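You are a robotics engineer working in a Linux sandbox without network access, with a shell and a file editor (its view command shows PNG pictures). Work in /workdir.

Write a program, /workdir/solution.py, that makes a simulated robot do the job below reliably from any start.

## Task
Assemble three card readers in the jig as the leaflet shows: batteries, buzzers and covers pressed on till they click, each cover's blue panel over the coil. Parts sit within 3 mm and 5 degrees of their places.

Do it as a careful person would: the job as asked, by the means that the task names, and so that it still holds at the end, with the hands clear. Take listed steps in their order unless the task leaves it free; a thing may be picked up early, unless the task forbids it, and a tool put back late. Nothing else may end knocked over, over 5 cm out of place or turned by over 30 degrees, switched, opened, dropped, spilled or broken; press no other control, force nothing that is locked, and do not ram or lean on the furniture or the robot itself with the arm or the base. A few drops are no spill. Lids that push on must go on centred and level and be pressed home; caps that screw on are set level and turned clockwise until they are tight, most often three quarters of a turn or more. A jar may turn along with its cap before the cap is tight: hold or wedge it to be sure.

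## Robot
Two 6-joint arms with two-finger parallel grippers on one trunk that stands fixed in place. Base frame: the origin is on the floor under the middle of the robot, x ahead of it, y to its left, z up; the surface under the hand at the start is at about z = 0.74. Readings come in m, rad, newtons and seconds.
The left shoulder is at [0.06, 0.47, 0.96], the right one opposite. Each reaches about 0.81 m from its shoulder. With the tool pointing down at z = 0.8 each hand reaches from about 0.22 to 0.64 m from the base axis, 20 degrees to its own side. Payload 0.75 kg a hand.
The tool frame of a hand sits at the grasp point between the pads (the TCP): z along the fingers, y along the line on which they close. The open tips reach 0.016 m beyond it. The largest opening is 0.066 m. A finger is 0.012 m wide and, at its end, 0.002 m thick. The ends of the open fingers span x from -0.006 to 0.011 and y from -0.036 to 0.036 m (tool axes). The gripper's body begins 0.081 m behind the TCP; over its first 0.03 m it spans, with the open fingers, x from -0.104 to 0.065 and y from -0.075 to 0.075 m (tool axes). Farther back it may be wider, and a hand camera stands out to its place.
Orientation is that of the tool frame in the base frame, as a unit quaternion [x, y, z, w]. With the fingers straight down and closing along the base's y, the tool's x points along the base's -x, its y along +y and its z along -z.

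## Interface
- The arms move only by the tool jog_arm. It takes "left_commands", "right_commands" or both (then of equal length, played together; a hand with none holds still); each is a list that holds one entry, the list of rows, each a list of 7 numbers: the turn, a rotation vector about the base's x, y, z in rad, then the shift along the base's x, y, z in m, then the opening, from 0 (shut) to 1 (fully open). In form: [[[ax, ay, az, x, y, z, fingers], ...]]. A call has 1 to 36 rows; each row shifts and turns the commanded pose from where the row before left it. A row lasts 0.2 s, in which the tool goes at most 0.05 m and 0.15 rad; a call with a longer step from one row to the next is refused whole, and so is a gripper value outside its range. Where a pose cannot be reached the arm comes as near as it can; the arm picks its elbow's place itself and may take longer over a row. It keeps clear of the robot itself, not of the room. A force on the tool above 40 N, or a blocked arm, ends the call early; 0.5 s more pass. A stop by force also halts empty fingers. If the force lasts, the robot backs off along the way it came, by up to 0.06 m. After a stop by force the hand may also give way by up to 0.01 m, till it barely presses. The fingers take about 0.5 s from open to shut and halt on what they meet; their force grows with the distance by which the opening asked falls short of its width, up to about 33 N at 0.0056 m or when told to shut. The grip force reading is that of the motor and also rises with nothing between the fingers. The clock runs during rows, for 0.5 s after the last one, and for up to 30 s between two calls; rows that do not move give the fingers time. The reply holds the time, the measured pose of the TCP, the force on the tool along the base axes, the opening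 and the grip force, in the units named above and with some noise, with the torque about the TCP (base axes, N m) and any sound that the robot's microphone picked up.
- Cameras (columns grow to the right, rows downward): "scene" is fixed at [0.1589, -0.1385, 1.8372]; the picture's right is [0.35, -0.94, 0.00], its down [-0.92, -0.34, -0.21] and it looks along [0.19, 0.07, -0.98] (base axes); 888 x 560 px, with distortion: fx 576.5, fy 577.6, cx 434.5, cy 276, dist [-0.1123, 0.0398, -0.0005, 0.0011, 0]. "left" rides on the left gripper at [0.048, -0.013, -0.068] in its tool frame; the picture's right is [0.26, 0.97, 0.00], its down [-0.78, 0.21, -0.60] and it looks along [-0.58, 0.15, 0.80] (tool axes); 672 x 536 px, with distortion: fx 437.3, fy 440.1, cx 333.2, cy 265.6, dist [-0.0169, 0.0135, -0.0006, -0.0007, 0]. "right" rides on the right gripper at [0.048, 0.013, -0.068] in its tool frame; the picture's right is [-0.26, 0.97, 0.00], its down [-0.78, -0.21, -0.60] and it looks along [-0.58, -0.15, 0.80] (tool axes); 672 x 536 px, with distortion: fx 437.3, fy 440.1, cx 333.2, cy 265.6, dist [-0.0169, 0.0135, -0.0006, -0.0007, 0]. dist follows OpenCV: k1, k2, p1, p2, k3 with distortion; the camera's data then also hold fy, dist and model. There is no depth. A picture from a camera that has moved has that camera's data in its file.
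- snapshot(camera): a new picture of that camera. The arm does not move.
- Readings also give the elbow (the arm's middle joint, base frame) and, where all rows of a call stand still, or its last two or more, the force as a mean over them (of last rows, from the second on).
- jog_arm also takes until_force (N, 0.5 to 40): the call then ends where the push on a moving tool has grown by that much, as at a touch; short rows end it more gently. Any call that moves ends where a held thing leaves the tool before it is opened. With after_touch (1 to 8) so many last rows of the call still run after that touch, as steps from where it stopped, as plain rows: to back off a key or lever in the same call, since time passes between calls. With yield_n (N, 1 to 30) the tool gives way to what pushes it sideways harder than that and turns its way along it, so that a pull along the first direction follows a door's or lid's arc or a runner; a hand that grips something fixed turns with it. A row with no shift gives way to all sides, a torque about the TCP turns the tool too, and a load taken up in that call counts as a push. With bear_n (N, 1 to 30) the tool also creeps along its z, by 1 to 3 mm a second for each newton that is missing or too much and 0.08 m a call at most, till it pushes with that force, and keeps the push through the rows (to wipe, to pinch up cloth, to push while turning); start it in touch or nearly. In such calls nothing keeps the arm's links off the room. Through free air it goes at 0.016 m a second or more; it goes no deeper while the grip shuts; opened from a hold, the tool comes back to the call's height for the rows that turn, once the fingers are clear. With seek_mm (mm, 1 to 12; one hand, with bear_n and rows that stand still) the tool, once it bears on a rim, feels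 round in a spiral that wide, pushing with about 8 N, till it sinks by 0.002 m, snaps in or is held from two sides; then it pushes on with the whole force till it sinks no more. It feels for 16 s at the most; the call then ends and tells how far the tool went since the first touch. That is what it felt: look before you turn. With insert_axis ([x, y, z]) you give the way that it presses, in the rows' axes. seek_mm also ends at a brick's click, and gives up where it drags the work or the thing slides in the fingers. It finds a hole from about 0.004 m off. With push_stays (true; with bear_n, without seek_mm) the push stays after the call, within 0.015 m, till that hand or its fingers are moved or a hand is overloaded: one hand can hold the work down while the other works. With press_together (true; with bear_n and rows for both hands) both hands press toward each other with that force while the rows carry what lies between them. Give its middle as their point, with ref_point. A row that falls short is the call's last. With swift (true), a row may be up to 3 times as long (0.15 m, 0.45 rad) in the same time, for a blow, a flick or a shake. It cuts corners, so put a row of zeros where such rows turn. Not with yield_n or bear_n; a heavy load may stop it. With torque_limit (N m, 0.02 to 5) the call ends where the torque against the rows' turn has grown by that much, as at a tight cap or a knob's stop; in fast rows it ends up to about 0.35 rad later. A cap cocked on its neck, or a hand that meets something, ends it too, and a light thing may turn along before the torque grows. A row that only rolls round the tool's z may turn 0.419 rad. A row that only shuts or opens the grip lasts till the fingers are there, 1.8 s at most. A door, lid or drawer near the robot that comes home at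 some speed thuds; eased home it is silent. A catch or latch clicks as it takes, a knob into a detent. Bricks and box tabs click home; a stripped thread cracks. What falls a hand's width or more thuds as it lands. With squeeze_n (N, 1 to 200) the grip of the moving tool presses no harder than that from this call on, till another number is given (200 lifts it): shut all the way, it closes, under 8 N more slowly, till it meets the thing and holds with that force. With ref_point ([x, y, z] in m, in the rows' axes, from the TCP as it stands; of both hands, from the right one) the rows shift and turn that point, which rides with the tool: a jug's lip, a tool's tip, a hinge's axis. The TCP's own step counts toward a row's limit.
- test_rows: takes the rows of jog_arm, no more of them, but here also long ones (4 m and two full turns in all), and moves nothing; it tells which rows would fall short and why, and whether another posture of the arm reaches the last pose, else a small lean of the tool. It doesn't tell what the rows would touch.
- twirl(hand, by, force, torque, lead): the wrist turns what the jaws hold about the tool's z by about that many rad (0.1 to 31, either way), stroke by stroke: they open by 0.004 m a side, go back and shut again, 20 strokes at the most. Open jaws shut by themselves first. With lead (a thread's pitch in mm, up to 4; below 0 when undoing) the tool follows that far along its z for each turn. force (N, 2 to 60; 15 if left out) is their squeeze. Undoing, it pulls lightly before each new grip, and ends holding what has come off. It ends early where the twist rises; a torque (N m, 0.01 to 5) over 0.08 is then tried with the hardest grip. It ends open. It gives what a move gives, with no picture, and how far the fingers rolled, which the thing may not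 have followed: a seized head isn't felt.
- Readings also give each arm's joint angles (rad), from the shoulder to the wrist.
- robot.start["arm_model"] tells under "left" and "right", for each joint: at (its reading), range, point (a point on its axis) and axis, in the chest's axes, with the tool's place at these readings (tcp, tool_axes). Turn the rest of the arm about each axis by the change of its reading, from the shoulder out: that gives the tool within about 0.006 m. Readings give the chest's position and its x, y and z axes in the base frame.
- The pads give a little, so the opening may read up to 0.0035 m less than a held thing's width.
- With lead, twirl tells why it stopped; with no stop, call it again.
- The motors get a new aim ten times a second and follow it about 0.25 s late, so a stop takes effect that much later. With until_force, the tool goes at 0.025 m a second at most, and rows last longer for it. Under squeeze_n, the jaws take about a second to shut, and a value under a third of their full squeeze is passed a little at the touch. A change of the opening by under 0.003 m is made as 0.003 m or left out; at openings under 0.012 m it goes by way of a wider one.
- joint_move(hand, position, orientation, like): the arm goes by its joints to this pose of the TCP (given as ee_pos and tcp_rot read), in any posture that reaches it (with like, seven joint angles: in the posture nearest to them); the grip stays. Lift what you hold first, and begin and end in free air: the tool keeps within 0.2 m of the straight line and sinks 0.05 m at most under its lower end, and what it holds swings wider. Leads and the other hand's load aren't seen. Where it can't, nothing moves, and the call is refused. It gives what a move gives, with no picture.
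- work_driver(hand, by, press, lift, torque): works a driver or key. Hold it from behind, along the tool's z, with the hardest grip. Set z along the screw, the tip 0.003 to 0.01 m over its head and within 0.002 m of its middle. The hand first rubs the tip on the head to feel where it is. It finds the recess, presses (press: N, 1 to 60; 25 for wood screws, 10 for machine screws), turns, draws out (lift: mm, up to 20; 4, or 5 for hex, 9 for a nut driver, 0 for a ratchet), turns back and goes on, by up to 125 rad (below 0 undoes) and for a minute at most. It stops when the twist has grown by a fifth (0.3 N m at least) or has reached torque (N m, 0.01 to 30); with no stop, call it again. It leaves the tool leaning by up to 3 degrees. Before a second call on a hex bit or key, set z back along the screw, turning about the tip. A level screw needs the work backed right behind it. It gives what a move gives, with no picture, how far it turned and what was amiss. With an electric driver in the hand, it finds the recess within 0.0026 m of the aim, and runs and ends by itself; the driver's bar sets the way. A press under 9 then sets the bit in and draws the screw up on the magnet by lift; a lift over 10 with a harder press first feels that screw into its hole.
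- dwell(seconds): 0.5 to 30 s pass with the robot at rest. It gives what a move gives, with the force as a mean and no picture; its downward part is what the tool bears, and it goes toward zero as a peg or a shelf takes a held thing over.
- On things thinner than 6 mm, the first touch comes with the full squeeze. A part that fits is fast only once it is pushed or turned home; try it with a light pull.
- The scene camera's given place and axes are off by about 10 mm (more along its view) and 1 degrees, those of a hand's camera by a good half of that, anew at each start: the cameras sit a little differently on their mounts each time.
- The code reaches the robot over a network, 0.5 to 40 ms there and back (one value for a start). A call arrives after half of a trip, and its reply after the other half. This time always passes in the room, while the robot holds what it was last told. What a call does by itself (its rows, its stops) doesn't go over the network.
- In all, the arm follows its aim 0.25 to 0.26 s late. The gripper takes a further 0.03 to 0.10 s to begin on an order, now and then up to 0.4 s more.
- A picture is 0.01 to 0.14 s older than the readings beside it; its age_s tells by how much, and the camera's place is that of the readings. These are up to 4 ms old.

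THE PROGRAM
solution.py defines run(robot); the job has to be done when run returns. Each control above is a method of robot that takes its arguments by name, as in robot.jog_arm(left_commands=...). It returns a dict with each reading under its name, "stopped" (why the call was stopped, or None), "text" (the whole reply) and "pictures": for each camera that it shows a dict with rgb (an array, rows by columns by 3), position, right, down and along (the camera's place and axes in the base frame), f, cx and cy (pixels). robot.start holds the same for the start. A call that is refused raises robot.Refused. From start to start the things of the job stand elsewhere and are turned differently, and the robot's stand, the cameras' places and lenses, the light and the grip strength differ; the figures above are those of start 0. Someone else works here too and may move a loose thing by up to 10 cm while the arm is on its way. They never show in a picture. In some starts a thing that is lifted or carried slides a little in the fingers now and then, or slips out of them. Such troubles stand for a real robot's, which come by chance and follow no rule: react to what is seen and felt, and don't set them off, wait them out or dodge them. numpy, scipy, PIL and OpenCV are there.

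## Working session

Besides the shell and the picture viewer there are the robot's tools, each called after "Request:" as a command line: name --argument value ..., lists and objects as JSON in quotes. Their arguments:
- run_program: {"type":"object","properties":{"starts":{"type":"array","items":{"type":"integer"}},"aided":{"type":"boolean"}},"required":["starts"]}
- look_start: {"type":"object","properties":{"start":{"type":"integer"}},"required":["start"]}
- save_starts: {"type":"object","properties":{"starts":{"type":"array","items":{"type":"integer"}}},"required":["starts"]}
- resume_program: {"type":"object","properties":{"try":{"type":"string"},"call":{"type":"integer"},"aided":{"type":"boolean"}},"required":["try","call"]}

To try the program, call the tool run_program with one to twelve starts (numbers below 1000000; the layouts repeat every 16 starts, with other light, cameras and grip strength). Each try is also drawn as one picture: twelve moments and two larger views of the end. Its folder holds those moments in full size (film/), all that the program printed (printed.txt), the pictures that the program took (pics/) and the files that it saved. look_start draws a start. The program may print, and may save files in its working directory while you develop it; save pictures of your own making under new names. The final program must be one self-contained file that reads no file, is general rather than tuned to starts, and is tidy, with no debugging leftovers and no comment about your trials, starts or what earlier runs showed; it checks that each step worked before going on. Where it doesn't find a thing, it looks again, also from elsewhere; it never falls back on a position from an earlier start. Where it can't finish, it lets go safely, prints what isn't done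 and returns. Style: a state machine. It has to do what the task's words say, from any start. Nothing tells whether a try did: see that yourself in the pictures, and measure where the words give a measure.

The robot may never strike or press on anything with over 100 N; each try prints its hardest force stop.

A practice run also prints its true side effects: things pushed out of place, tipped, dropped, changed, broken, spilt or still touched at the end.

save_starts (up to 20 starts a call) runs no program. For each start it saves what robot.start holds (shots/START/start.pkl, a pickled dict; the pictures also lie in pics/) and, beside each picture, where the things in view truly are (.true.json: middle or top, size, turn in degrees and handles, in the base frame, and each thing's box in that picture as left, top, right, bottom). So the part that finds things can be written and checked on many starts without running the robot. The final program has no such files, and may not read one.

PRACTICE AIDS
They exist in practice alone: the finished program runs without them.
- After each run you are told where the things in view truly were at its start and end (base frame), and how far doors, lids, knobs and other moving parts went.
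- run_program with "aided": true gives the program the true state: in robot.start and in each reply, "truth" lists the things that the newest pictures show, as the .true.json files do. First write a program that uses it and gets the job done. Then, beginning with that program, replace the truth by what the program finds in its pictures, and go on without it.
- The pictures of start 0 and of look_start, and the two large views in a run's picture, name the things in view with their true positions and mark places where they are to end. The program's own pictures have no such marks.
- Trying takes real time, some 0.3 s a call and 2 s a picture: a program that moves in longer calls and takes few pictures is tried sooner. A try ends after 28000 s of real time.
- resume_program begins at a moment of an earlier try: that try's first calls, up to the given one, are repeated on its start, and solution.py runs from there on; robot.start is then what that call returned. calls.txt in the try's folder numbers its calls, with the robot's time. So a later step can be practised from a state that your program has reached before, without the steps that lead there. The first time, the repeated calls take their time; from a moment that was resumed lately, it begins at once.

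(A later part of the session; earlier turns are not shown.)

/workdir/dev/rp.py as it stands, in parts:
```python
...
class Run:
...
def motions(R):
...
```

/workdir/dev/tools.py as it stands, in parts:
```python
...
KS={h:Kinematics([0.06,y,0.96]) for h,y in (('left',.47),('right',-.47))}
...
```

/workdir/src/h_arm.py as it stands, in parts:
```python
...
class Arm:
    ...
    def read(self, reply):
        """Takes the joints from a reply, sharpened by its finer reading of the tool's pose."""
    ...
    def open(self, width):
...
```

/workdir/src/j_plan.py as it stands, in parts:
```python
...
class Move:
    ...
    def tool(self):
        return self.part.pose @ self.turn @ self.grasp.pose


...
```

```bash
cd /workdir; cat > dev/q6.py <<'EOF'
exec(open('/workdir/dev/rp.py').read())
np.set_printoptions(precision=0,suppress=True,linewidth=200,formatter={'float':lambda x:'%4.0f'%x})
R=Run(sys.argv[1]); M=motions(R)
for a,b in zip(sys.argv[2::2],sys.argv[3::2]):
  first=True
  for m in M:
    if int(a)<=m['n']<=int(b):
        K=KS[m['h']]
        if first: print('q',m['q']*1e3); first=False
        da=K.tool(m['aim'])[:3,3]-K.tool(m['aim0'])[:3,3]; dp=K.tool(m['q'])[:3,3]-K.tool(m['q0'])[:3,3]
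        print(m['n'],m['rows'],'t %5.1f %5.1f %5.1f'%tuple(da*1e3),'dp %5.1f %5.1f %5.1f'%tuple(dp*1e3),'da',(m['aim']-m['aim0'])*1e3,'dq',(m['q']-m['q0'])*1e3,'d',(m['q']-m['aim'])*1e3)
EOF
python3 dev/q6.py 012_start4 33 63 392 409
```

```text
q [-813 1004  846  346  962 2138]
33 13 t  69.0 -338.6  14.6 dp  71.7 -340.2  20.3 da [-414  475 -959 -164   50 1191] dq [-418  449 -953 -165   51 1192] d [  -3    8   13   -2    1    2]
35 1 t   6.0   3.5  -5.5 dp   5.4   5.9  -5.8 da [  12   17  -14   -4   -6   12] dq [  13   12   -5   -2   -4   11] d [  -2    3   22   -0    3    0]
36 1 t  -2.5  -5.0  -5.5 dp   0.0  -3.9  -5.8 da [  -9   18  -17    4    2  -11] dq [  -4   21  -21    0   -2   -4] d [   3    6   18   -4   -1    7]
37 1 t  -2.5   1.5  -3.0 dp  -1.8   0.8  -5.4 da [  -1  -11   32    6  -19  -10] dq [  -1    2   14    2  -12   -9] d [   4   18    1   -7    6    8]
38 1 t   2.5  -3.5   1.5 dp   1.5  -2.6   3.8 da [  -1   21  -47   -6   25   10] dq [  -2    6  -24    0   14   -0] d [   3    3   24   -1   -5   -2]
39 1 t   0.5  -0.0  -2.0 dp   0.8  -0.8  -1.9 da [   1    5   -3    0   -2   -0] dq [   0    8   -9   -0   -0    2] d [   2    6   18   -1   -3    1]
40 1 t   0.0   4.0   6.0 dp  -1.1   0.6  -1.8 da [   5  -25   29   -1   -6    4] dq [  -0    1    2   -2    2    5] d [  -3   33   -9   -2    5    2]
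41 1 t  -0.0   1.0  -0.5 dp  -2.6   3.7  -7.5 da [   1   -3    8    1   -5   -1] dq [   1    1   21    0   -7    2] d [  -3   36    4   -3    2    5]
42 1 t   2.5  -5.5   2.5 dp   5.3  -4.9  15.5 da [  -3   29  -66   -7   36   11] dq [   0   -3  -42   -4   24    5] d [   1    4   27   -0  -10   -2]
43 1 t  -5.0   5.5  -7.0 dp  -6.2   6.0 -18.5 da [   0  -31   86   13  -52  -22] dq [   0   -3   66    9  -45  -19] d [   1   33    7   -4   -2    2]
44 1 t   2.0   1.5  -7.0 dp   0.5  -0.1  -0.6 da [   4   13   -1    1  -13   -0] dq [   1   -3   10    2  -14   -2] d [  -3   17   17   -3   -4   -0]
45 1 t   0.0  -0.5  -7.0 dp   0.7  -0.8  -0.4 da [  -1   13   -2    3  -10   -6] dq [   1    0    2   -0   -9   -1] d [  -2    4   22   -7   -2    5]
46 1 t   1.0  -4.5  -2.0 dp   2.3  -2.2  -2.4 da [  -4   24  -42   -3   18    3] dq [  -1   21  -32    0   11   -2] d [   2    0   31   -3  -10   -0]
47 2 t   0.0   0.0   0.0 dp   0.1   0.0  -0.7 da [   0    0    0    0    0    0] dq [   0    3   -3    0    2    0] d [   2    3   28   -3   -8   -0]
49 3 t  -2.4   1.2  24.1 dp  -4.4   1.4   7.7 da [  -3  -65   52    9   -2  -10] dq [  -6  -30   35   11    3  -14] d [  -1   38   11   -0   -3   -4]
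50 1 t   3.5   3.0  -7.0 dp   2.1   1.0   0.3 da [   8   12    1    0  -14    3] dq [   4   -0    0    0   -5    2] d [  -5   26   11   -0    6   -5]
51 1 t  -0.5   0.0  -2.5 dp   0.8   0.1   0.3 da [  -1    2    5    2   -6   -4] dq [   1   -1    1   -0   -4   -0] d [  -3   23    7   -2    8   -2]
52 1 t  -3.0  -3.0  10.5 dp  -1.9   1.4  -0.4 da [  -7  -16   -6   -3   22    1] dq [  -2   -0   -1   -0   14    0] d [   2   38   12    0   -0   -3]
53 1 t   1.5   1.5  -7.0 dp   0.4  -1.4  -1.4 da [   4   10    4    2  -14   -2] dq [  -1    1    5    2  -14   -0] d [  -2   29   13   -0   -0   -1]
54 1 t   4.0  -5.0   2.5 dp   6.1  -5.6  14.4 da [  -1   31  -70  -10   37   16] dq [  -0    5  -56   -5   31    8] d [  -1    3   27    5   -6   -9]
55 1 t  -0.0  -0.5  -2.0 dp   0.6  -0.3  -1.8 da [  -1    5   -3    1   -2   -1] dq [   0    7   -7   -0    0   -0] d [   0    5   23    4   -4   -8]
56 1 t  -3.5   4.0   7.0 dp  -5.0   4.5 -10.8 da [   0  -40   55    4  -14   -6] dq [  -0    2   28    0   -5    0] d [  -1   46   -4    1    5   -1]
57 1 t   1.0  -5.0   2.5 dp   3.2  -3.2  10.9 da [  -5   20  -49   -5   28    7] dq [  -0   -3  -30   -4   21    4] d [   4   24   15    2   -3   -4]
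58 1 t   0.0   4.5  -6.5 dp  -0.9   0.0  -4.8 da [   5   -9   40    6  -31   -7] dq [   0    1   14    0  -18    0] d [  -2   34  -11   -4   10    3]
59 1 t  -0.5   1.0   6.0 dp  -2.8   2.8  -5.4 da [   1  -14    8   -2    6    3] dq [  -0   -0   16   -0   -2   -0] d [  -2   48   -3   -2    3   -1]
60 1 t   2.0  -1.5  -6.0 dp   2.5  -2.5   4.9 da [   1   22  -23   -1    1    1] dq [   0   -1  -12    0   -0   -2] d [  -3   25    8   -1    2   -4]
61 1 t   0.0  -0.5  -2.0 dp   0.2  -0.2   0.4 da [  -1    5   -3    1   -2   -2] dq [   0    0   -2   -0    0    0] d [  -2   20   10   -2    4   -2]
62 1 t  -2.0   2.0   9.0 dp  -2.8   3.0  -3.8 da [  -0  -28   26   -1    3    1] dq [  -0   -3   16    0    2    2] d [  -2   46   -0   -1    2   -1]
63 2 t   0.0   0.0   0.0 dp  -0.1   0.1   0.4 da [   0    0    0    0    0    0] dq [   0   -2    2    0   -0    0] d [  -2   44    2   -1    2   -1]
q [ 651  997  860 -208 1080 -2387]
392 1 t  -1.0  -2.0   0.5 dp  -0.9  -0.4  -0.8 da [  -2  -11   20   -1   -9    0] dq [   0   -1    3    0    1    0] d [   1   26    1    3    1   -1]
393 1 t   0.5  -1.0  -3.5 dp  -0.6  -0.2  -2.9 da [  -2    4    5   -0   -9   -0] dq [   0   -0   10   -0  -11   -0] d [   2   22    7    3   -2   -1]
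394 1 t   0.5  -0.5  -3.5 dp   1.0   0.8  -0.2 da [  -1    5    1   -0   -7    0] dq [  -0   -0    2    0   -9    0] d [   3   16    7    4   -4   -1]
395 1 t   1.0   0.0   0.5 dp   0.0  -0.1  -0.1 da [  -1    3   -8    1    5   -2] dq [  -0    0   -0    0    0   -0] d [   4   13   16    3   -9    1]
396 1 t   0.0  -0.5   1.5 dp   0.0  -0.1  -0.1 da [  -1   -4    2    0    1   -1] dq [  -0    0    0   -0    0   -0] d [   5   17   14    3  -10    2]
397 1 t   0.0  -0.5   1.5 dp   0.6  -1.9   0.1 da [  -1   -4    2    0    1   -1] dq [  -3   -0    0   -0    3   -3] d [   3   20   12    2   -9    0]
398 1 t  -2.0   3.0  -3.0 dp  -0.4   0.4   0.1 da [   6    5   -0   -2   -4    8] dq [   1   -0   -0   -0    1    5] d [  -3   15   12    4   -4   -3]
399 1 t   1.0   2.0  -1.5 dp   1.0   2.5   0.6 da [   2   13  -20    0    7    0] dq [   3    8  -17   -0    6   -0] d [  -2   10   14    3   -5   -3]
400 1 t   1.5  -2.5   5.5 dp  -0.3  -0.5   1.3 da [  -5   -9   -0    2    9   -8] dq [  -0    0   -5    0   10   -5] d [   3   19   10    1   -3   -0]
401 1 t   0.0  -0.5   3.5 dp   0.2  -0.6  -0.0 da [  -1   -6    0    1    6   -2] dq [  -1   -0   -0    1    1   -2] d [   3   25    9    1   -8   -0]
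402 1 t  -2.5  -1.0   0.5 dp  -2.8  -2.4  -5.1 da [   1  -14   26   -2  -11    4] dq [  -1   -2   21   -0  -10    4] d [   1   37    4    3   -6   -0]
403 1 t   1.0  -0.5  -7.0 dp   0.8   0.4  -0.1 da [  -2   12    0   -1  -12    1] dq [  -0   -0    1   -0   -6   -0] d [   2   25    5    3    1   -1]
404 1 t   1.0   4.5  -2.5 dp   3.6   2.8   3.6 da [   5   22  -34    0   13    3] dq [   0    8  -27   -0    8   -0] d [  -3   11   13    3   -5   -4]
405 1 t  -1.0   0.5   7.0 dp  -0.8  -0.7  -0.1 da [   2  -12    0    1   12   -1] dq [   0   -0   -0   -1    6    0] d [  -4   23   13    1  -11   -3]
406 1 t  -2.5  -1.5   2.5 dp  -3.1  -2.2  -3.6 da [   1  -19   28   -1   -9    3] dq [   0   -2   15    0    0    1] d [  -5   40   -1    3   -2   -5]
407 1 t   1.0  -0.5  -6.5 dp   0.9   1.0  -0.1 da [  -2   11   -0   -1  -11    1] dq [   0   -1    4   -0  -11   -0] d [  -3   27    3    4   -1   -6]
408 1 t   0.5  -1.5  -3.5 dp  -0.4   0.1  -2.6 da [  -3    2    7   -0  -10   -0] dq [   0   -0    9    0  -12    0] d [  -0   25    5    4   -4   -5]
409 1 t  -0.5   0.0  -3.0 dp   0.2   0.1  -0.2 da [   1    2    6   -1   -8    3] dq [   1   -2    5   -4   -7    4] d [   0   21    4    1   -2   -4]
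```

```bash
cd /workdir && ls && wc -l src/*.py dev/*.py && cat build.py && cat dev/rec.py && cat pl
```

```text
build.py
dev
pics
pl
runs
shots
solution.py
src
start0
v
    99 src/a_geo.py
   123 src/b_shape.py
    89 src/c_parts.py
   137 src/d_view.py
    58 src/e_kin.py
   132 src/f_find.py
   196 src/g_fit.py
   205 src/h_arm.py
   244 src/i_world.py
   360 src/j_plan.py
   350 src/k_job.py
    39 dev/base0.py
    28 dev/base1.py
     8 dev/c1.py
    34 dev/c2.py
    13 dev/col.py
    16 dev/d1.py
    26 dev/e1.py
    27 dev/e2.py
    20 dev/e3.py
    33 dev/e4.py
    26 dev/e5.py
    13 dev/f1.py
    25 dev/f2.py
    39 dev/f3.py
    44 dev/f4.py
    23 dev/f5.py
    30 dev/f6.py
     7 dev/j1.py
    55 dev/j2.py
     7 dev/j3.py
    12 dev/k1.py
    17 dev/k2.py
     8 dev/k3.py
    18 dev/k4.py
    32 dev/k5.py
    10 dev/k6.py
     6 dev/k7.py
    18 dev/kin0.py
    21 dev/l1.py
     6 dev/m1.py
     8 dev/m2.py
    19 dev/m3.py
    55 dev/m4.py
     9 dev/mont.py
     6 dev/n1.py
    15 dev/n2.py
     9 dev/n3.py
     7 dev/n4.py
    29 dev/n5.py
    35 dev/p1.py
    11 dev/q1.py
    14 dev/q2.py
    35 dev/q3.py
    20 dev/q4.py
    11 dev/q5.py
    11 dev/q6.py
    76 dev/rec.py
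    61 dev/rp.py
     5 dev/sub.py
     7 dev/t1.py
   109 dev/tools.py
    25 dev/w1.py
    26 dev/x1.py
    32 dev/x2.py
    13 dev/x3.py
  3302 total
import glob,sys,re
src=''.join(open(f).read() for f in sorted(glob.glob('/workdir/src/*.py')))
if 'final' not in sys.argv:
    job=src[src.index('    # States'):]
    names=[n for n in re.findall(r'    def (\w+)\(self\):',job)]
    src+='\nSTATES_DEV=%r\n'%names+open('/workdir/dev/rec.py').read()
    for a in sys.argv[1:]: src+='\n'+open(a).read()
open('/workdir/solution.py','w').write(src)
compile(src,'s','exec'); print('built',len(src.splitlines()),'lines')


# ======== dev recorder (not part of the final file)
import pickle, io, time, traceback, builtins
_G=globals()
np.set_printoptions(precision=1,suppress=True,linewidth=220,floatmode='fixed')
def mmdeg(e): return np.asarray(e)*([1e3]*3+[1/DEG]*3)
class _P(pickle.Pickler):
    def persistent_id(s,o):
        if isinstance(o,type) and _G.get(o.__name__) is o and o.__name__ not in ('Rotation',): return ('cls',o.__name__)
        if isinstance(o,Shape):
            for k,v in SHAPES.items():
                if v is o: return ('shape',k)
        if isinstance(o,Rec): return ('robot',0)
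        if isinstance(o,Planner): return ('planner',0)
        if isinstance(o,np.ndarray) and o.ndim==3 and o.shape[2]==2 and o.size>20000: return ('cells',0)
        if isinstance(o,tuple) and len(o)==2 and isinstance(o[0],np.ndarray) and o[0].dtype==bool: return ('planner',0)
        if isinstance(o,np.ndarray) and o.ndim==2 and o.size>20000 and o.dtype==float: return ('unseen',0)
def _dump(o):
    b=io.BytesIO(); _P(b).dump(o); return b.getvalue()
class Rec:
    def __init__(s,r): s._r=r; s.start=r.start; s._log=[]; s._n=0; s._t=0; s._job=None; s._truth=None; s._state=''
    def __getattr__(s,name):
        f=getattr(s._r,name)
        if name=='Refused' or not callable(f): return f
        def call(**k):
            dump=_dump(s._job) if name=='snapshot' else None
            rep=f(**k); s._n+=1; s._t=rep.get('t',s._t); s._truth=rep.get('truth',s._truth)
            r={a:b for a,b in rep.items() if a not in('pictures','arm_model')}
            r['pictures']={c:{a:b for a,b in p.items() if a!='rgb'} for c,p in (rep.get('pictures') or {}).items()}
            s._log.append(dict(n=s._n,kind=name,args=k,reply=r,dump=dump,state=s._state))
            odd=[l for l in rep['text'].splitlines() if not l.startswith(('t:','left_','right_','chest','truth','taken')) and 'joints allow' not in l]
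            if odd or rep.get('stopped'): print('    #%d'%s._n,rep.get('stopped'),odd)
            return rep
        return call
_R=[None]
def _wrap(cls,name,after=None,before=None):
    f=getattr(cls,name)
    def g(self,*a,**k):
        c=before(self,*a,**k) if before else None
        r=f(self,*a,**k)
        if after: after(self,r,c,*a,**k)
        return r
    g.__name__=name; setattr(cls,name,g)
def _nm(t): return '%s(%.0f,%.0f)'%(t.kind[:4],*(t.pose[:2,3]*1e3))
def _st(name):
    def b(self):
        R=_R[0]; R._state=name; m=self.move; x=''
        if name=='approach': x='%s %s pitch %.0f -> %s cost %.1f'%(m.arm.name,_nm(m.part),np.degrees(np.arcsin(-m.grasp.held[2,0])),('nest %d'%m.seat.nest) if m.seat else 'spot %s'%(m.spot[:2,3]*1e3),m.cost)
        if name!='choose': print('[#%d %.0fs cpu%.0f] %s %s'%(R._n,R._t,time.process_time(),name.upper(),x),flush=True)
    _wrap(Job,name,before=b)
for _n in STATES_DEV:
    if hasattr(Job,_n): _st(_n)
_wrap(Arm,'lower',before=lambda s,*a,**k:_R[0]._n,after=lambda s,r,c,g,p,*a,**k:print('    lower %d h%.1f'%(_R[0]._n-c,r*1e3),mmdeg(s.error(g,p))))
_wrap(Arm,'line',after=lambda s,r,c,g,*a,**k:print('    line',mmdeg(s.error(g,TIP))))
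def _lean(s,r,c,j,p,f):
    seat=_R[0]._job.move.seat; print('    lean %d'%f,(carry(inv(seat.pose)@s.pose,p)*1e3-PRESS_POINTS[seat.kind]),np.array(_R[0]._log[-1]['reply'][s.name+'_force']))
_wrap(Arm,'lean',after=_lean)
_wrap(Seat,'offset',after=lambda s,r,c,p:print('    offset',mmdeg(six_of(inv(s.like(p))@p))))
_wrap(Arm,'open',after=lambda s,r,c,w:print('    open %.1f -> %.1f'%(w*1e3,s.width*1e3)) if w==0 or abs(w-s.width)>0.001 else None)
def _acc(s,r,c,t,fit):
    s.__dict__.setdefault('_notes',[]).append('%s q%.2f s%.0f'%(t.kind[:4],fit.quality,fit.surprise))
    if isinstance(t.parent,Arm): print('    held #%d q%.2f n%d s%.0f'%(_R[0]._n,fit.quality,fit.count,fit.surprise),mmdeg(six_of(inv(c)@t.value)))
_wrap(Sight,'accept',before=lambda s,t,f:t.value.copy(),after=_acc)
_wrap(Sight,'measure',after=lambda s,r,c,t,*a,**k:None if r else print('    unseen #%d'%_R[0]._n,_nm(t)))
_wrap(Sight,'review',after=lambda s,r,c,*a,**k:print('    look #%d %s:'%(_R[0]._n,s.arm.name[0]),', '.join(s.__dict__.get('_notes',[]))))
_wrap(Sight,'examine',before=lambda s,*a:len(s.world.things),after=lambda s,r,c,*a:print('    new',_nm(s.world.things[c]),s._notes[-1]) if len(s.world.things)>c else None)
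_wrap(World,'forget',before=lambda s,t:print('    forget',_nm(t)))
def run(robot):
    R=_R[0]=Rec(robot)
    try:
        R._job=Job(R); R._job.run()
    except BaseException:
        print(traceback.format_exc())
    print('END t=%.0f calls=%d cpu=%.0f'%(R._t,R._n,time.process_time()))
    pickle.dump(dict(log=R._log,start={k:v for k,v in robot.start.items()},end=_dump(R._job)),open('log.pkl','wb'))
#!/bin/bash
# pl RUN : printed log without noise
f=$(ls -d /workdir/runs/$1)/log.txt; [ -f $f ] || f=$(dirname $f)/printed.txt
sed -E "s/,? ?'stops so far[^']*'//" $f | grep -v -E '^    #[0-9]+ None \[\]' | sed -E 's/ +/ /g; s/\[ /[/g; s/ cpu[0-9]+//'
```

```bash
cd /workdir && cat src/a_geo.py src/e_kin.py src/h_arm.py
```

```text
import cv2
import numpy as np
from scipy.spatial.transform import Rotation

MM = 0.001
DEG = np.pi / 180
TABLE_Z = 0.74
UP = np.array([0.0, 0.0, 1.0])


# ---------------------------------------------------------------- geometry

def spin(vector):
    return cv2.Rodrigues(np.array(vector, float))[0]


def rot_x(angle):
    return spin([angle, 0, 0])


def rot_y(angle):
    return spin([0, angle, 0])


def rot_z(angle):
    return spin([0, 0, angle])


def turn_of(matrix):
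    return Rotation.from_matrix(matrix[:3, :3]).as_rotvec()


def frame(position=(0, 0, 0), rotation=None):
    pose = np.eye(4)
    pose[:3, 3] = position
    if rotation is not None:
        pose[:3, :3] = rotation
    return pose


def adjoint(pose):
    """Takes a small step (shift, turn) from the pose's own frame to its parent's."""
    rotation = pose[:3, :3]
    return np.block([[rotation, np.cross(pose[:3, 3], rotation.T).T], [np.zeros((3, 3)), rotation]])


def inv(pose):
    return frame(-pose[:3, :3].T @ pose[:3, 3], pose[:3, :3].T)


def carry(pose, points):
    return np.asarray(points) @ pose[:3, :3].T + pose[:3, 3]


def step(six):
    return frame(six[:3], spin(six[3:]))


def six_of(pose):
    return np.r_[pose[:3, 3], turn_of(pose)]


def pose_error(pose, goal):
    """The shift and the turn, in the parent's axes, that take a pose to a goal."""
    return np.r_[goal[:3, 3] - pose[:3, 3], turn_of(goal[:3, :3] @ pose[:3, :3].T)]


def shifted(pose, shift):
    return frame(pose[:3, 3] + shift, pose[:3, :3])


def levelled(pose):
    return frame(pose[:3, 3], rot_z(yaw_of(pose)))


def spread_of(shift, turn):
    """Six standard deviations from millimetres and degrees, each given as one number or three."""
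    return np.r_[np.broadcast_to(shift, 3) * MM, np.broadcast_to(turn, 3) * DEG]


def yaw_of(pose):
    return np.arctan2(pose[1, 0] - pose[0, 1], pose[0, 0] + pose[1, 1])


def tilt_of(pose):
    return np.arccos(np.clip(pose[2, 2], -1, 1))


def wrap(angle, period=2 * np.pi):
    return (angle + period / 2) % period - period / 2


def norm(vector):
    return np.linalg.norm(vector, axis=-1)


def unit(vector):
    return vector / np.maximum(norm(vector), 1e-12)[..., None]



# -------------------------------------------------------------- kinematics

UPPER_ARM = np.array([0.0596, 0.0, 0.3])
FOREARM, HAND_LENGTH = 0.3, 0.1997
UPPER_LENGTH, UPPER_BEND = norm(UPPER_ARM), np.arctan2(UPPER_ARM[0], UPPER_ARM[2])
JOINT_SLOTS = [0, 1, 3, 4, 5, 6]
JOINT_SIGNS = {'left': np.array([-1, 1, 1, -1, 1, -1]), 'right': np.ones(6)}
JOINT_LOW = np.array([-3.0, -1.75, 0.44, -2.9, 0.3, -2.98])
JOINT_HIGH = np.array([3.0, 1.17, 3.0, 2.9, 2.13, 2.98])


class Kinematics:
    """One arm: waist, shoulder, elbow and a spherical wrist."""

    def __init__(self, shoulder):
        self.shoulder = np.array(shoulder, float)

    def links(self, joints):
        """The tool's pose, and a point on and the direction of each joint's axis."""
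        waist = rot_z(joints[0])
        upper, fore = waist @ rot_y(joints[1]), waist @ rot_y(joints[1] + joints[2])
        hand = fore @ rot_z(joints[3]) @ rot_y(joints[4])
        elbow = self.shoulder + upper @ UPPER_ARM
        wrist = elbow + FOREARM * fore[:, 2]
        tool = frame(wrist + HAND_LENGTH * hand[:, 2], hand @ rot_z(joints[5]))
        points = np.array([self.shoulder, self.shoulder, elbow, wrist, wrist, wrist])
        return tool, points, np.array([UP, waist[:, 1], waist[:, 1], fore[:, 2], hand[:, 1], hand[:, 2]])

    def tool(self, joints):
        return self.links(joints)[0]

    def jacobian(self, joints, point=None):
        """Velocity of a point that rides with the tool, and the tool's spin, per joint; base axes."""
        tool, points, axes = self.links(joints)
        return np.vstack([np.cross(axes, (tool[:3, 3] if point is None else point) - points).T, axes.T])

    def solve(self, poses):
        """The joints for one pose of the tool or many, elbow up; out of reach, the elbow is straight."""
        reach = poses[..., :3, 3] - HAND_LENGTH * poses[..., :3, 2] - self.shoulder
        waist = np.arctan2(reach[..., 1], reach[..., 0])
        cosine = (norm(reach) ** 2 - UPPER_LENGTH ** 2 - FOREARM ** 2) / (2 * UPPER_LENGTH * FOREARM)
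        bend = np.arccos(np.clip(cosine, -1, 1))
        lean = np.arctan2(norm(reach[..., :2]), reach[..., 2])
        lean = lean - np.arctan2(FOREARM * np.sin(bend), UPPER_LENGTH + FOREARM * np.cos(bend))
        around, down = waist[..., None], (lean + bend)[..., None]
        outward = np.cos(around) * poses[..., 0, :3] + np.sin(around) * poses[..., 1, :3]
        y = np.cos(around) * poses[..., 1, :3] - np.sin(around) * poses[..., 0, :3]
        x = np.cos(down) * outward - np.sin(down) * poses[..., 2, :3]
        z = np.sin(down) * outward + np.cos(down) * poses[..., 2, :3]
        return np.stack([waist, lean - UPPER_BEND, bend + UPPER_BEND, np.arctan2(y[..., 2], x[..., 2]),
                         np.arccos(np.clip(z[..., 2], -1, 1)), np.arctan2(z[..., 1], -z[..., 0])], -1)


def hand_down(yaw=0.0, pitch=0.0, roll=0.0):
    """Fingers down and the camera toward -x; leaned so that they point toward +x by `pitch`, then rolled and turned."""
    return rot_z(yaw) @ rot_x(roll) @ rot_y(np.pi - pitch)


# -------------------------------------------------------------------- arms

WIDEST = 0.066
TIP = np.array([3.5, 0, 16]) * MM
ERROR_WEIGHTS = np.array([1, 1, 1, 0.05, 0.05, 0.1])

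# Per joint: N m/rad; then in rad what weight and friction leave of an aim, and how far the readings may be off.
STIFFNESS = np.array([43.0, 265.0, 227.0, 10.0, 37.0, 10.0])
SAG = np.array([0, 19, 4, 0, 2, 0]) * 1e-3
FRICTION = np.array([2.5, 14, 7, 3, 3, 3]) * 1e-3
PLAY = np.array([4, 24, 14, 4, 3, 3]) * 1e-3
OFFSET_SPREAD = np.array([25, 10, 12, 60, 25, 25]) * 1e-3
OFFSET_DRIFT = np.array([0.4, 0.4, 0.6, 0.8, 0.8, 0.8]) * 1e-3

NUDGES = np.stack(np.meshgrid(*[np.arange(-14, 15) * 0.5 * MM] * 3), -1).reshape(-1, 3)
NUDGES = NUDGES[norm(NUDGES) > 1.05 * MM]


class Trouble(Exception):
    """A step did not work out."""


class Arm:
    """One arm with its camera. Its value in the belief is what the true joint angles differ from the readings."""

    def __init__(self, robot, name, belief):
        self.robot, self.name, self.belief = robot, name, belief
        self.side = 1 if name == 'left' else -1
        start = robot.start
        self.kinematics = Kinematics(np.add(start['arm_model'][name]['point'][1], start['chest position']))
        self.value = np.zeros(6)
        belief.reset(self, OFFSET_SPREAD)
        self.mount = Body(belief, frame(self.kinematics.shoulder), spread_of(3, 0.2))
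        self.read(start)
        self.camera = Body(belief, View(start['pictures'][name]).given, spread_of((5, 5, 10), 0.5), self)
        self.aim, self.lag, self.grip, self.still = self.joints, np.zeros(6), 1.0, 2
        self.held, self.hold_picture, self.clicks = None, None, 0
        self.bench_colour, self.calibrated, self.parked, self.in_step = None, False, False, False

    def read(self, reply):
        """Takes the joints from a reply, sharpened by its finer reading of the tool's pose."""
        self.width = reply[f'{self.name}_gripper_width']
        joints = np.array(reply[f'{self.name}_joint angles'])[JOINT_SLOTS] * JOINT_SIGNS[self.name]
        told = frame(reply[f'{self.name}_ee_pos'], Rotation.from_quat(reply[f'{self.name}_tcp_rot']).as_matrix())
        weights = np.repeat([6.0, 0.5], 3)
        rates = self.kinematics.jacobian(joints) * weights[:, None]
        error = pose_error(self.kinematics.tool(joints), told) * weights
        self.joints = joints + np.linalg.solve(rates.T @ rates + np.eye(6), rates.T @ error)

    @property
    def misplacement(self):
        return self.mount.value @ frame(-self.kinematics.shoulder)

    def tool(self, joints):
        return self.misplacement @ self.kinematics.tool(joints + self.value)

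    def solve(self, poses):
        return self.kinematics.solve(inv(self.misplacement) @ poses) - self.value

    @property
    def pose(self):
        return self.tool(self.joints)

    def jacobian(self, point):
        return self.kinematics.jacobian(self.joints + self.value, point)

    def links(self, pose):
        rates = self.jacobian(pose[:3, 3])
        return [(self, np.vstack([pose[:3, :3].T @ rates[:3], pose[:3, :3].T @ rates[3:]]))] + self.mount.links(pose)

    def reaches(self, poses, slack=0.0):
        joints = self.solve(poses)
        return ((joints > JOINT_LOW - slack) & (joints < JOINT_HIGH + slack)).all(-1)

    def error(self, goal, point):
        """The shift of a point that rides with the tool, and the turn, that are left to a pose of the tool."""
        return pose_error(self.pose @ frame(point), goal @ frame(point))

    @staticmethod
    def aim_for(joints, change):
        """The aim that brings the joints to rest here, against weight and friction, when they come by this change."""
        lever = 0.62 * np.sin(joints[1] + UPPER_BEND) + 0.38 * np.sin(joints[1] + joints[2])
        load = np.array([1, max(0.35, 1.2 * lever), 1, 1, 1, 1])
        return joints + load * (FRICTION * np.clip(change / 0.0008, -1, 1) - SAG)

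    def order(self, control, **arguments):
        """Calls the robot, and notes how far each joint trails its aim when it turns forward."""
        before = self.joints
        try:
            reply = control(**arguments)
        except self.robot.Refused as refusal:
            self.in_step = False
            raise Trouble(f'the {self.name} arm refused a move: {refusal}')
        self.read(reply)
        self.clicks += 'snap' in str(reply.get('heard'))
        off, moved = self.joints - self.aim, self.joints - before
        self.lag = np.where(moved > 0.001, off, np.where(moved < -0.001, off - PLAY, np.clip(self.lag, off - PLAY, off)))
        self.belief.loosen(self, OFFSET_DRIFT * min(1.0, norm(moved)) ** 0.5)
        if reply['stopped'] or 'out of reach' in reply['text']:
            self.in_step = False
            raise Trouble(f'the {self.name} arm was stopped: {reply["stopped"] or "out of reach"}')

    def jog(self, rows, rest=0):
        """Plays rows of turn and shift, then waits `rest` rows."""
        self.still, rows = rest + (0 if rows else self.still), rows + [np.zeros(6)] * rest
        for first in range(0, len(rows), 36):
            commands = [[[*map(float, row), self.grip] for row in rows[first:first + 36]]]
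            self.order(self.robot.jog_arm, **{f'{self.name}_commands': commands})

    def sync(self):
        """Makes the robot's commanded pose known again, in free air."""
        self.aim, self.still = self.aim_for(np.clip(self.joints, JOINT_LOW, JOINT_HIGH), np.zeros(6)), 0
        pose = self.kinematics.tool(self.aim)
        self.order(self.robot.joint_move, hand=self.name, position=pose[:3, 3].tolist(),
                   orientation=Rotation.from_matrix(pose[:3, :3]).as_quat().tolist(),
                   like=np.insert(self.aim * JOINT_SIGNS[self.name], 2, 0).tolist())
        self.in_step = True

    def send(self, aims, rest=0, stride=0.04):
        """Moves the aim through these joint angles."""
        rows = []
        for aim in aims:
            aim = np.clip(aim, JOINT_LOW - [0.04, 0.04, 0.16, 0.04, 0.15, 0.06], JOINT_HIGH + 0.06)
            whole = pose_error(self.kinematics.tool(self.aim), self.kinematics.tool(aim))
            count = int(max(norm(whole[:3]) / stride, norm(whole[3:]) / 0.13, np.abs(aim - self.aim).max() / 0.12)) + 1
            while True:
                poses = [self.kinematics.tool(joints) for joints in np.linspace(self.aim, aim, count + 1)]
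                steps = np.array([np.roll(pose_error(a, b), 3) for a, b in zip(poses, poses[1:])])
                if norm(steps[:, :3]).max() < 0.145 and norm(steps[:, 3:]).max() < 0.047:
                    break
                count += 1 + count // 8
            rows, self.aim = rows + list(steps), aim
        self.jog(rows, rest)

    def follow(self, path, rest=1, stride=0.04):
        """Goes through a list of joint angles."""
        changes = np.diff([self.joints, *path], axis=0)
        self.send([self.aim_for(joints, change) for joints, change in zip(path, changes)], rest, stride)

    def line(self, goal, rest=1):
        """Goes straight to a pose close by, to within some millimetres."""
        start = self.pose
        error = pose_error(start, goal)
        shares = np.linspace(0, 1, int(norm(error[:3]) / 0.012) + 2)[1:]
        poses = [frame(start[:3, 3] + k * error[:3], spin(k * error[3:]) @ start[:3, :3]) for k in shares]
        self.follow(list(self.solve(np.array(poses))), rest, stride=0.02)

    def slide(self, shift):
        """Shifts the aim without a turn, which the robot follows more finely than any other move."""
        self.aim = self.kinematics.solve(shifted(self.kinematics.tool(self.aim), shift))
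        self.jog([np.r_[0, 0, 0, shift]])

    def nudge(self, error, point):
        """Makes the one small slide that undoes most of an error, given the joints that friction holds."""
        turns = NUDGES @ np.linalg.inv(self.kinematics.jacobian(self.aim))[:, :3].T + self.lag - (self.joints - self.aim)
        moves = np.clip(0, turns, turns + PLAY) @ self.jacobian(carry(self.pose, point)).T
        misses = (error * [1, 1, 1, 0.5, 0.5, 0.5] - moves) * [1, 1, 0.5, 0.02, 0.02, 0.05]
        self.slide(NUDGES[np.argmin(norm(misses) ** 2 + (0.08 * norm(NUDGES)) ** 2)])

    def lower(self, goal, point, stride, tolerance=np.inf, steer_to=-np.inf):
        """Sinks in small steps to a pose, or till the tool rests on something. Returns the height left.

        While it is over `steer_to` above the pose, it steers a point that rides with the tool to within `tolerance`."""
        stalls, free, error = 0, self.aim, self.error(goal, point)
        for attempt in range(30):
            height = -error[2]
            if height < 0.6 * MM and norm(error[:2]) < tolerance * max(1, attempt / 8):
                break
            drop = np.clip(0.65 * height, np.clip(height, 1.2 * MM, 2 * MM), 2 * MM if stalls else stride)
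            error *= height > steer_to and not stalls
            error[2] = -drop * (height >= 0.6 * MM)
            self.nudge(error, point)
            error = self.error(goal, point)
            stalls = stalls + 1 if height >= 0.6 * MM and height + error[2] < 0.25 * drop else 0
            if stalls == 0:
                free = self.aim
            elif stalls == 2:
                self.slide(self.kinematics.tool(free)[:3, 3] - self.kinematics.tool(self.aim)[:3, 3] + MM * UP)
                break
        return -error[2]

    def line_up(self, goal, point, tolerance):
        """Comes down to a pose in free air, with a point that rides with the tool this close to its plumb line."""
        for _ in range(2):
            error = self.error(goal, point)
            if norm(error[:2]) < 5 * MM and error[2] < 2 * MM and norm(error[3:] * [0.025, 0.025, 0.055]) < tolerance:
                break
            self.line(shifted(goal, np.clip(-error[2] - 4 * MM, 6 * MM, 12 * MM) * UP))
        return self.lower(goal, point, 6 * MM, tolerance)

    def lean(self, joints, point, force):
        """Pushes down with a point of the tool, which rests on something at these joint angles."""
        torque = self.kinematics.jacobian(joints + self.value, carry(self.pose, point))[:3].T @ (-force * UP)
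        self.send([self.aim_for(joints, torque * 0.002) + torque / STIFFNESS], rest=1, stride=0.006)

    def open(self, width):
        grip = float(np.clip(width / WIDEST, 0, 1))
        if grip != self.grip:
            self.grip = grip
            self.jog([], rest=1)
        for _ in range(2):
            if grip > 0 and abs(self.width - grip * WIDEST) > 2.5 * MM:
                self.jog([], rest=2)
```

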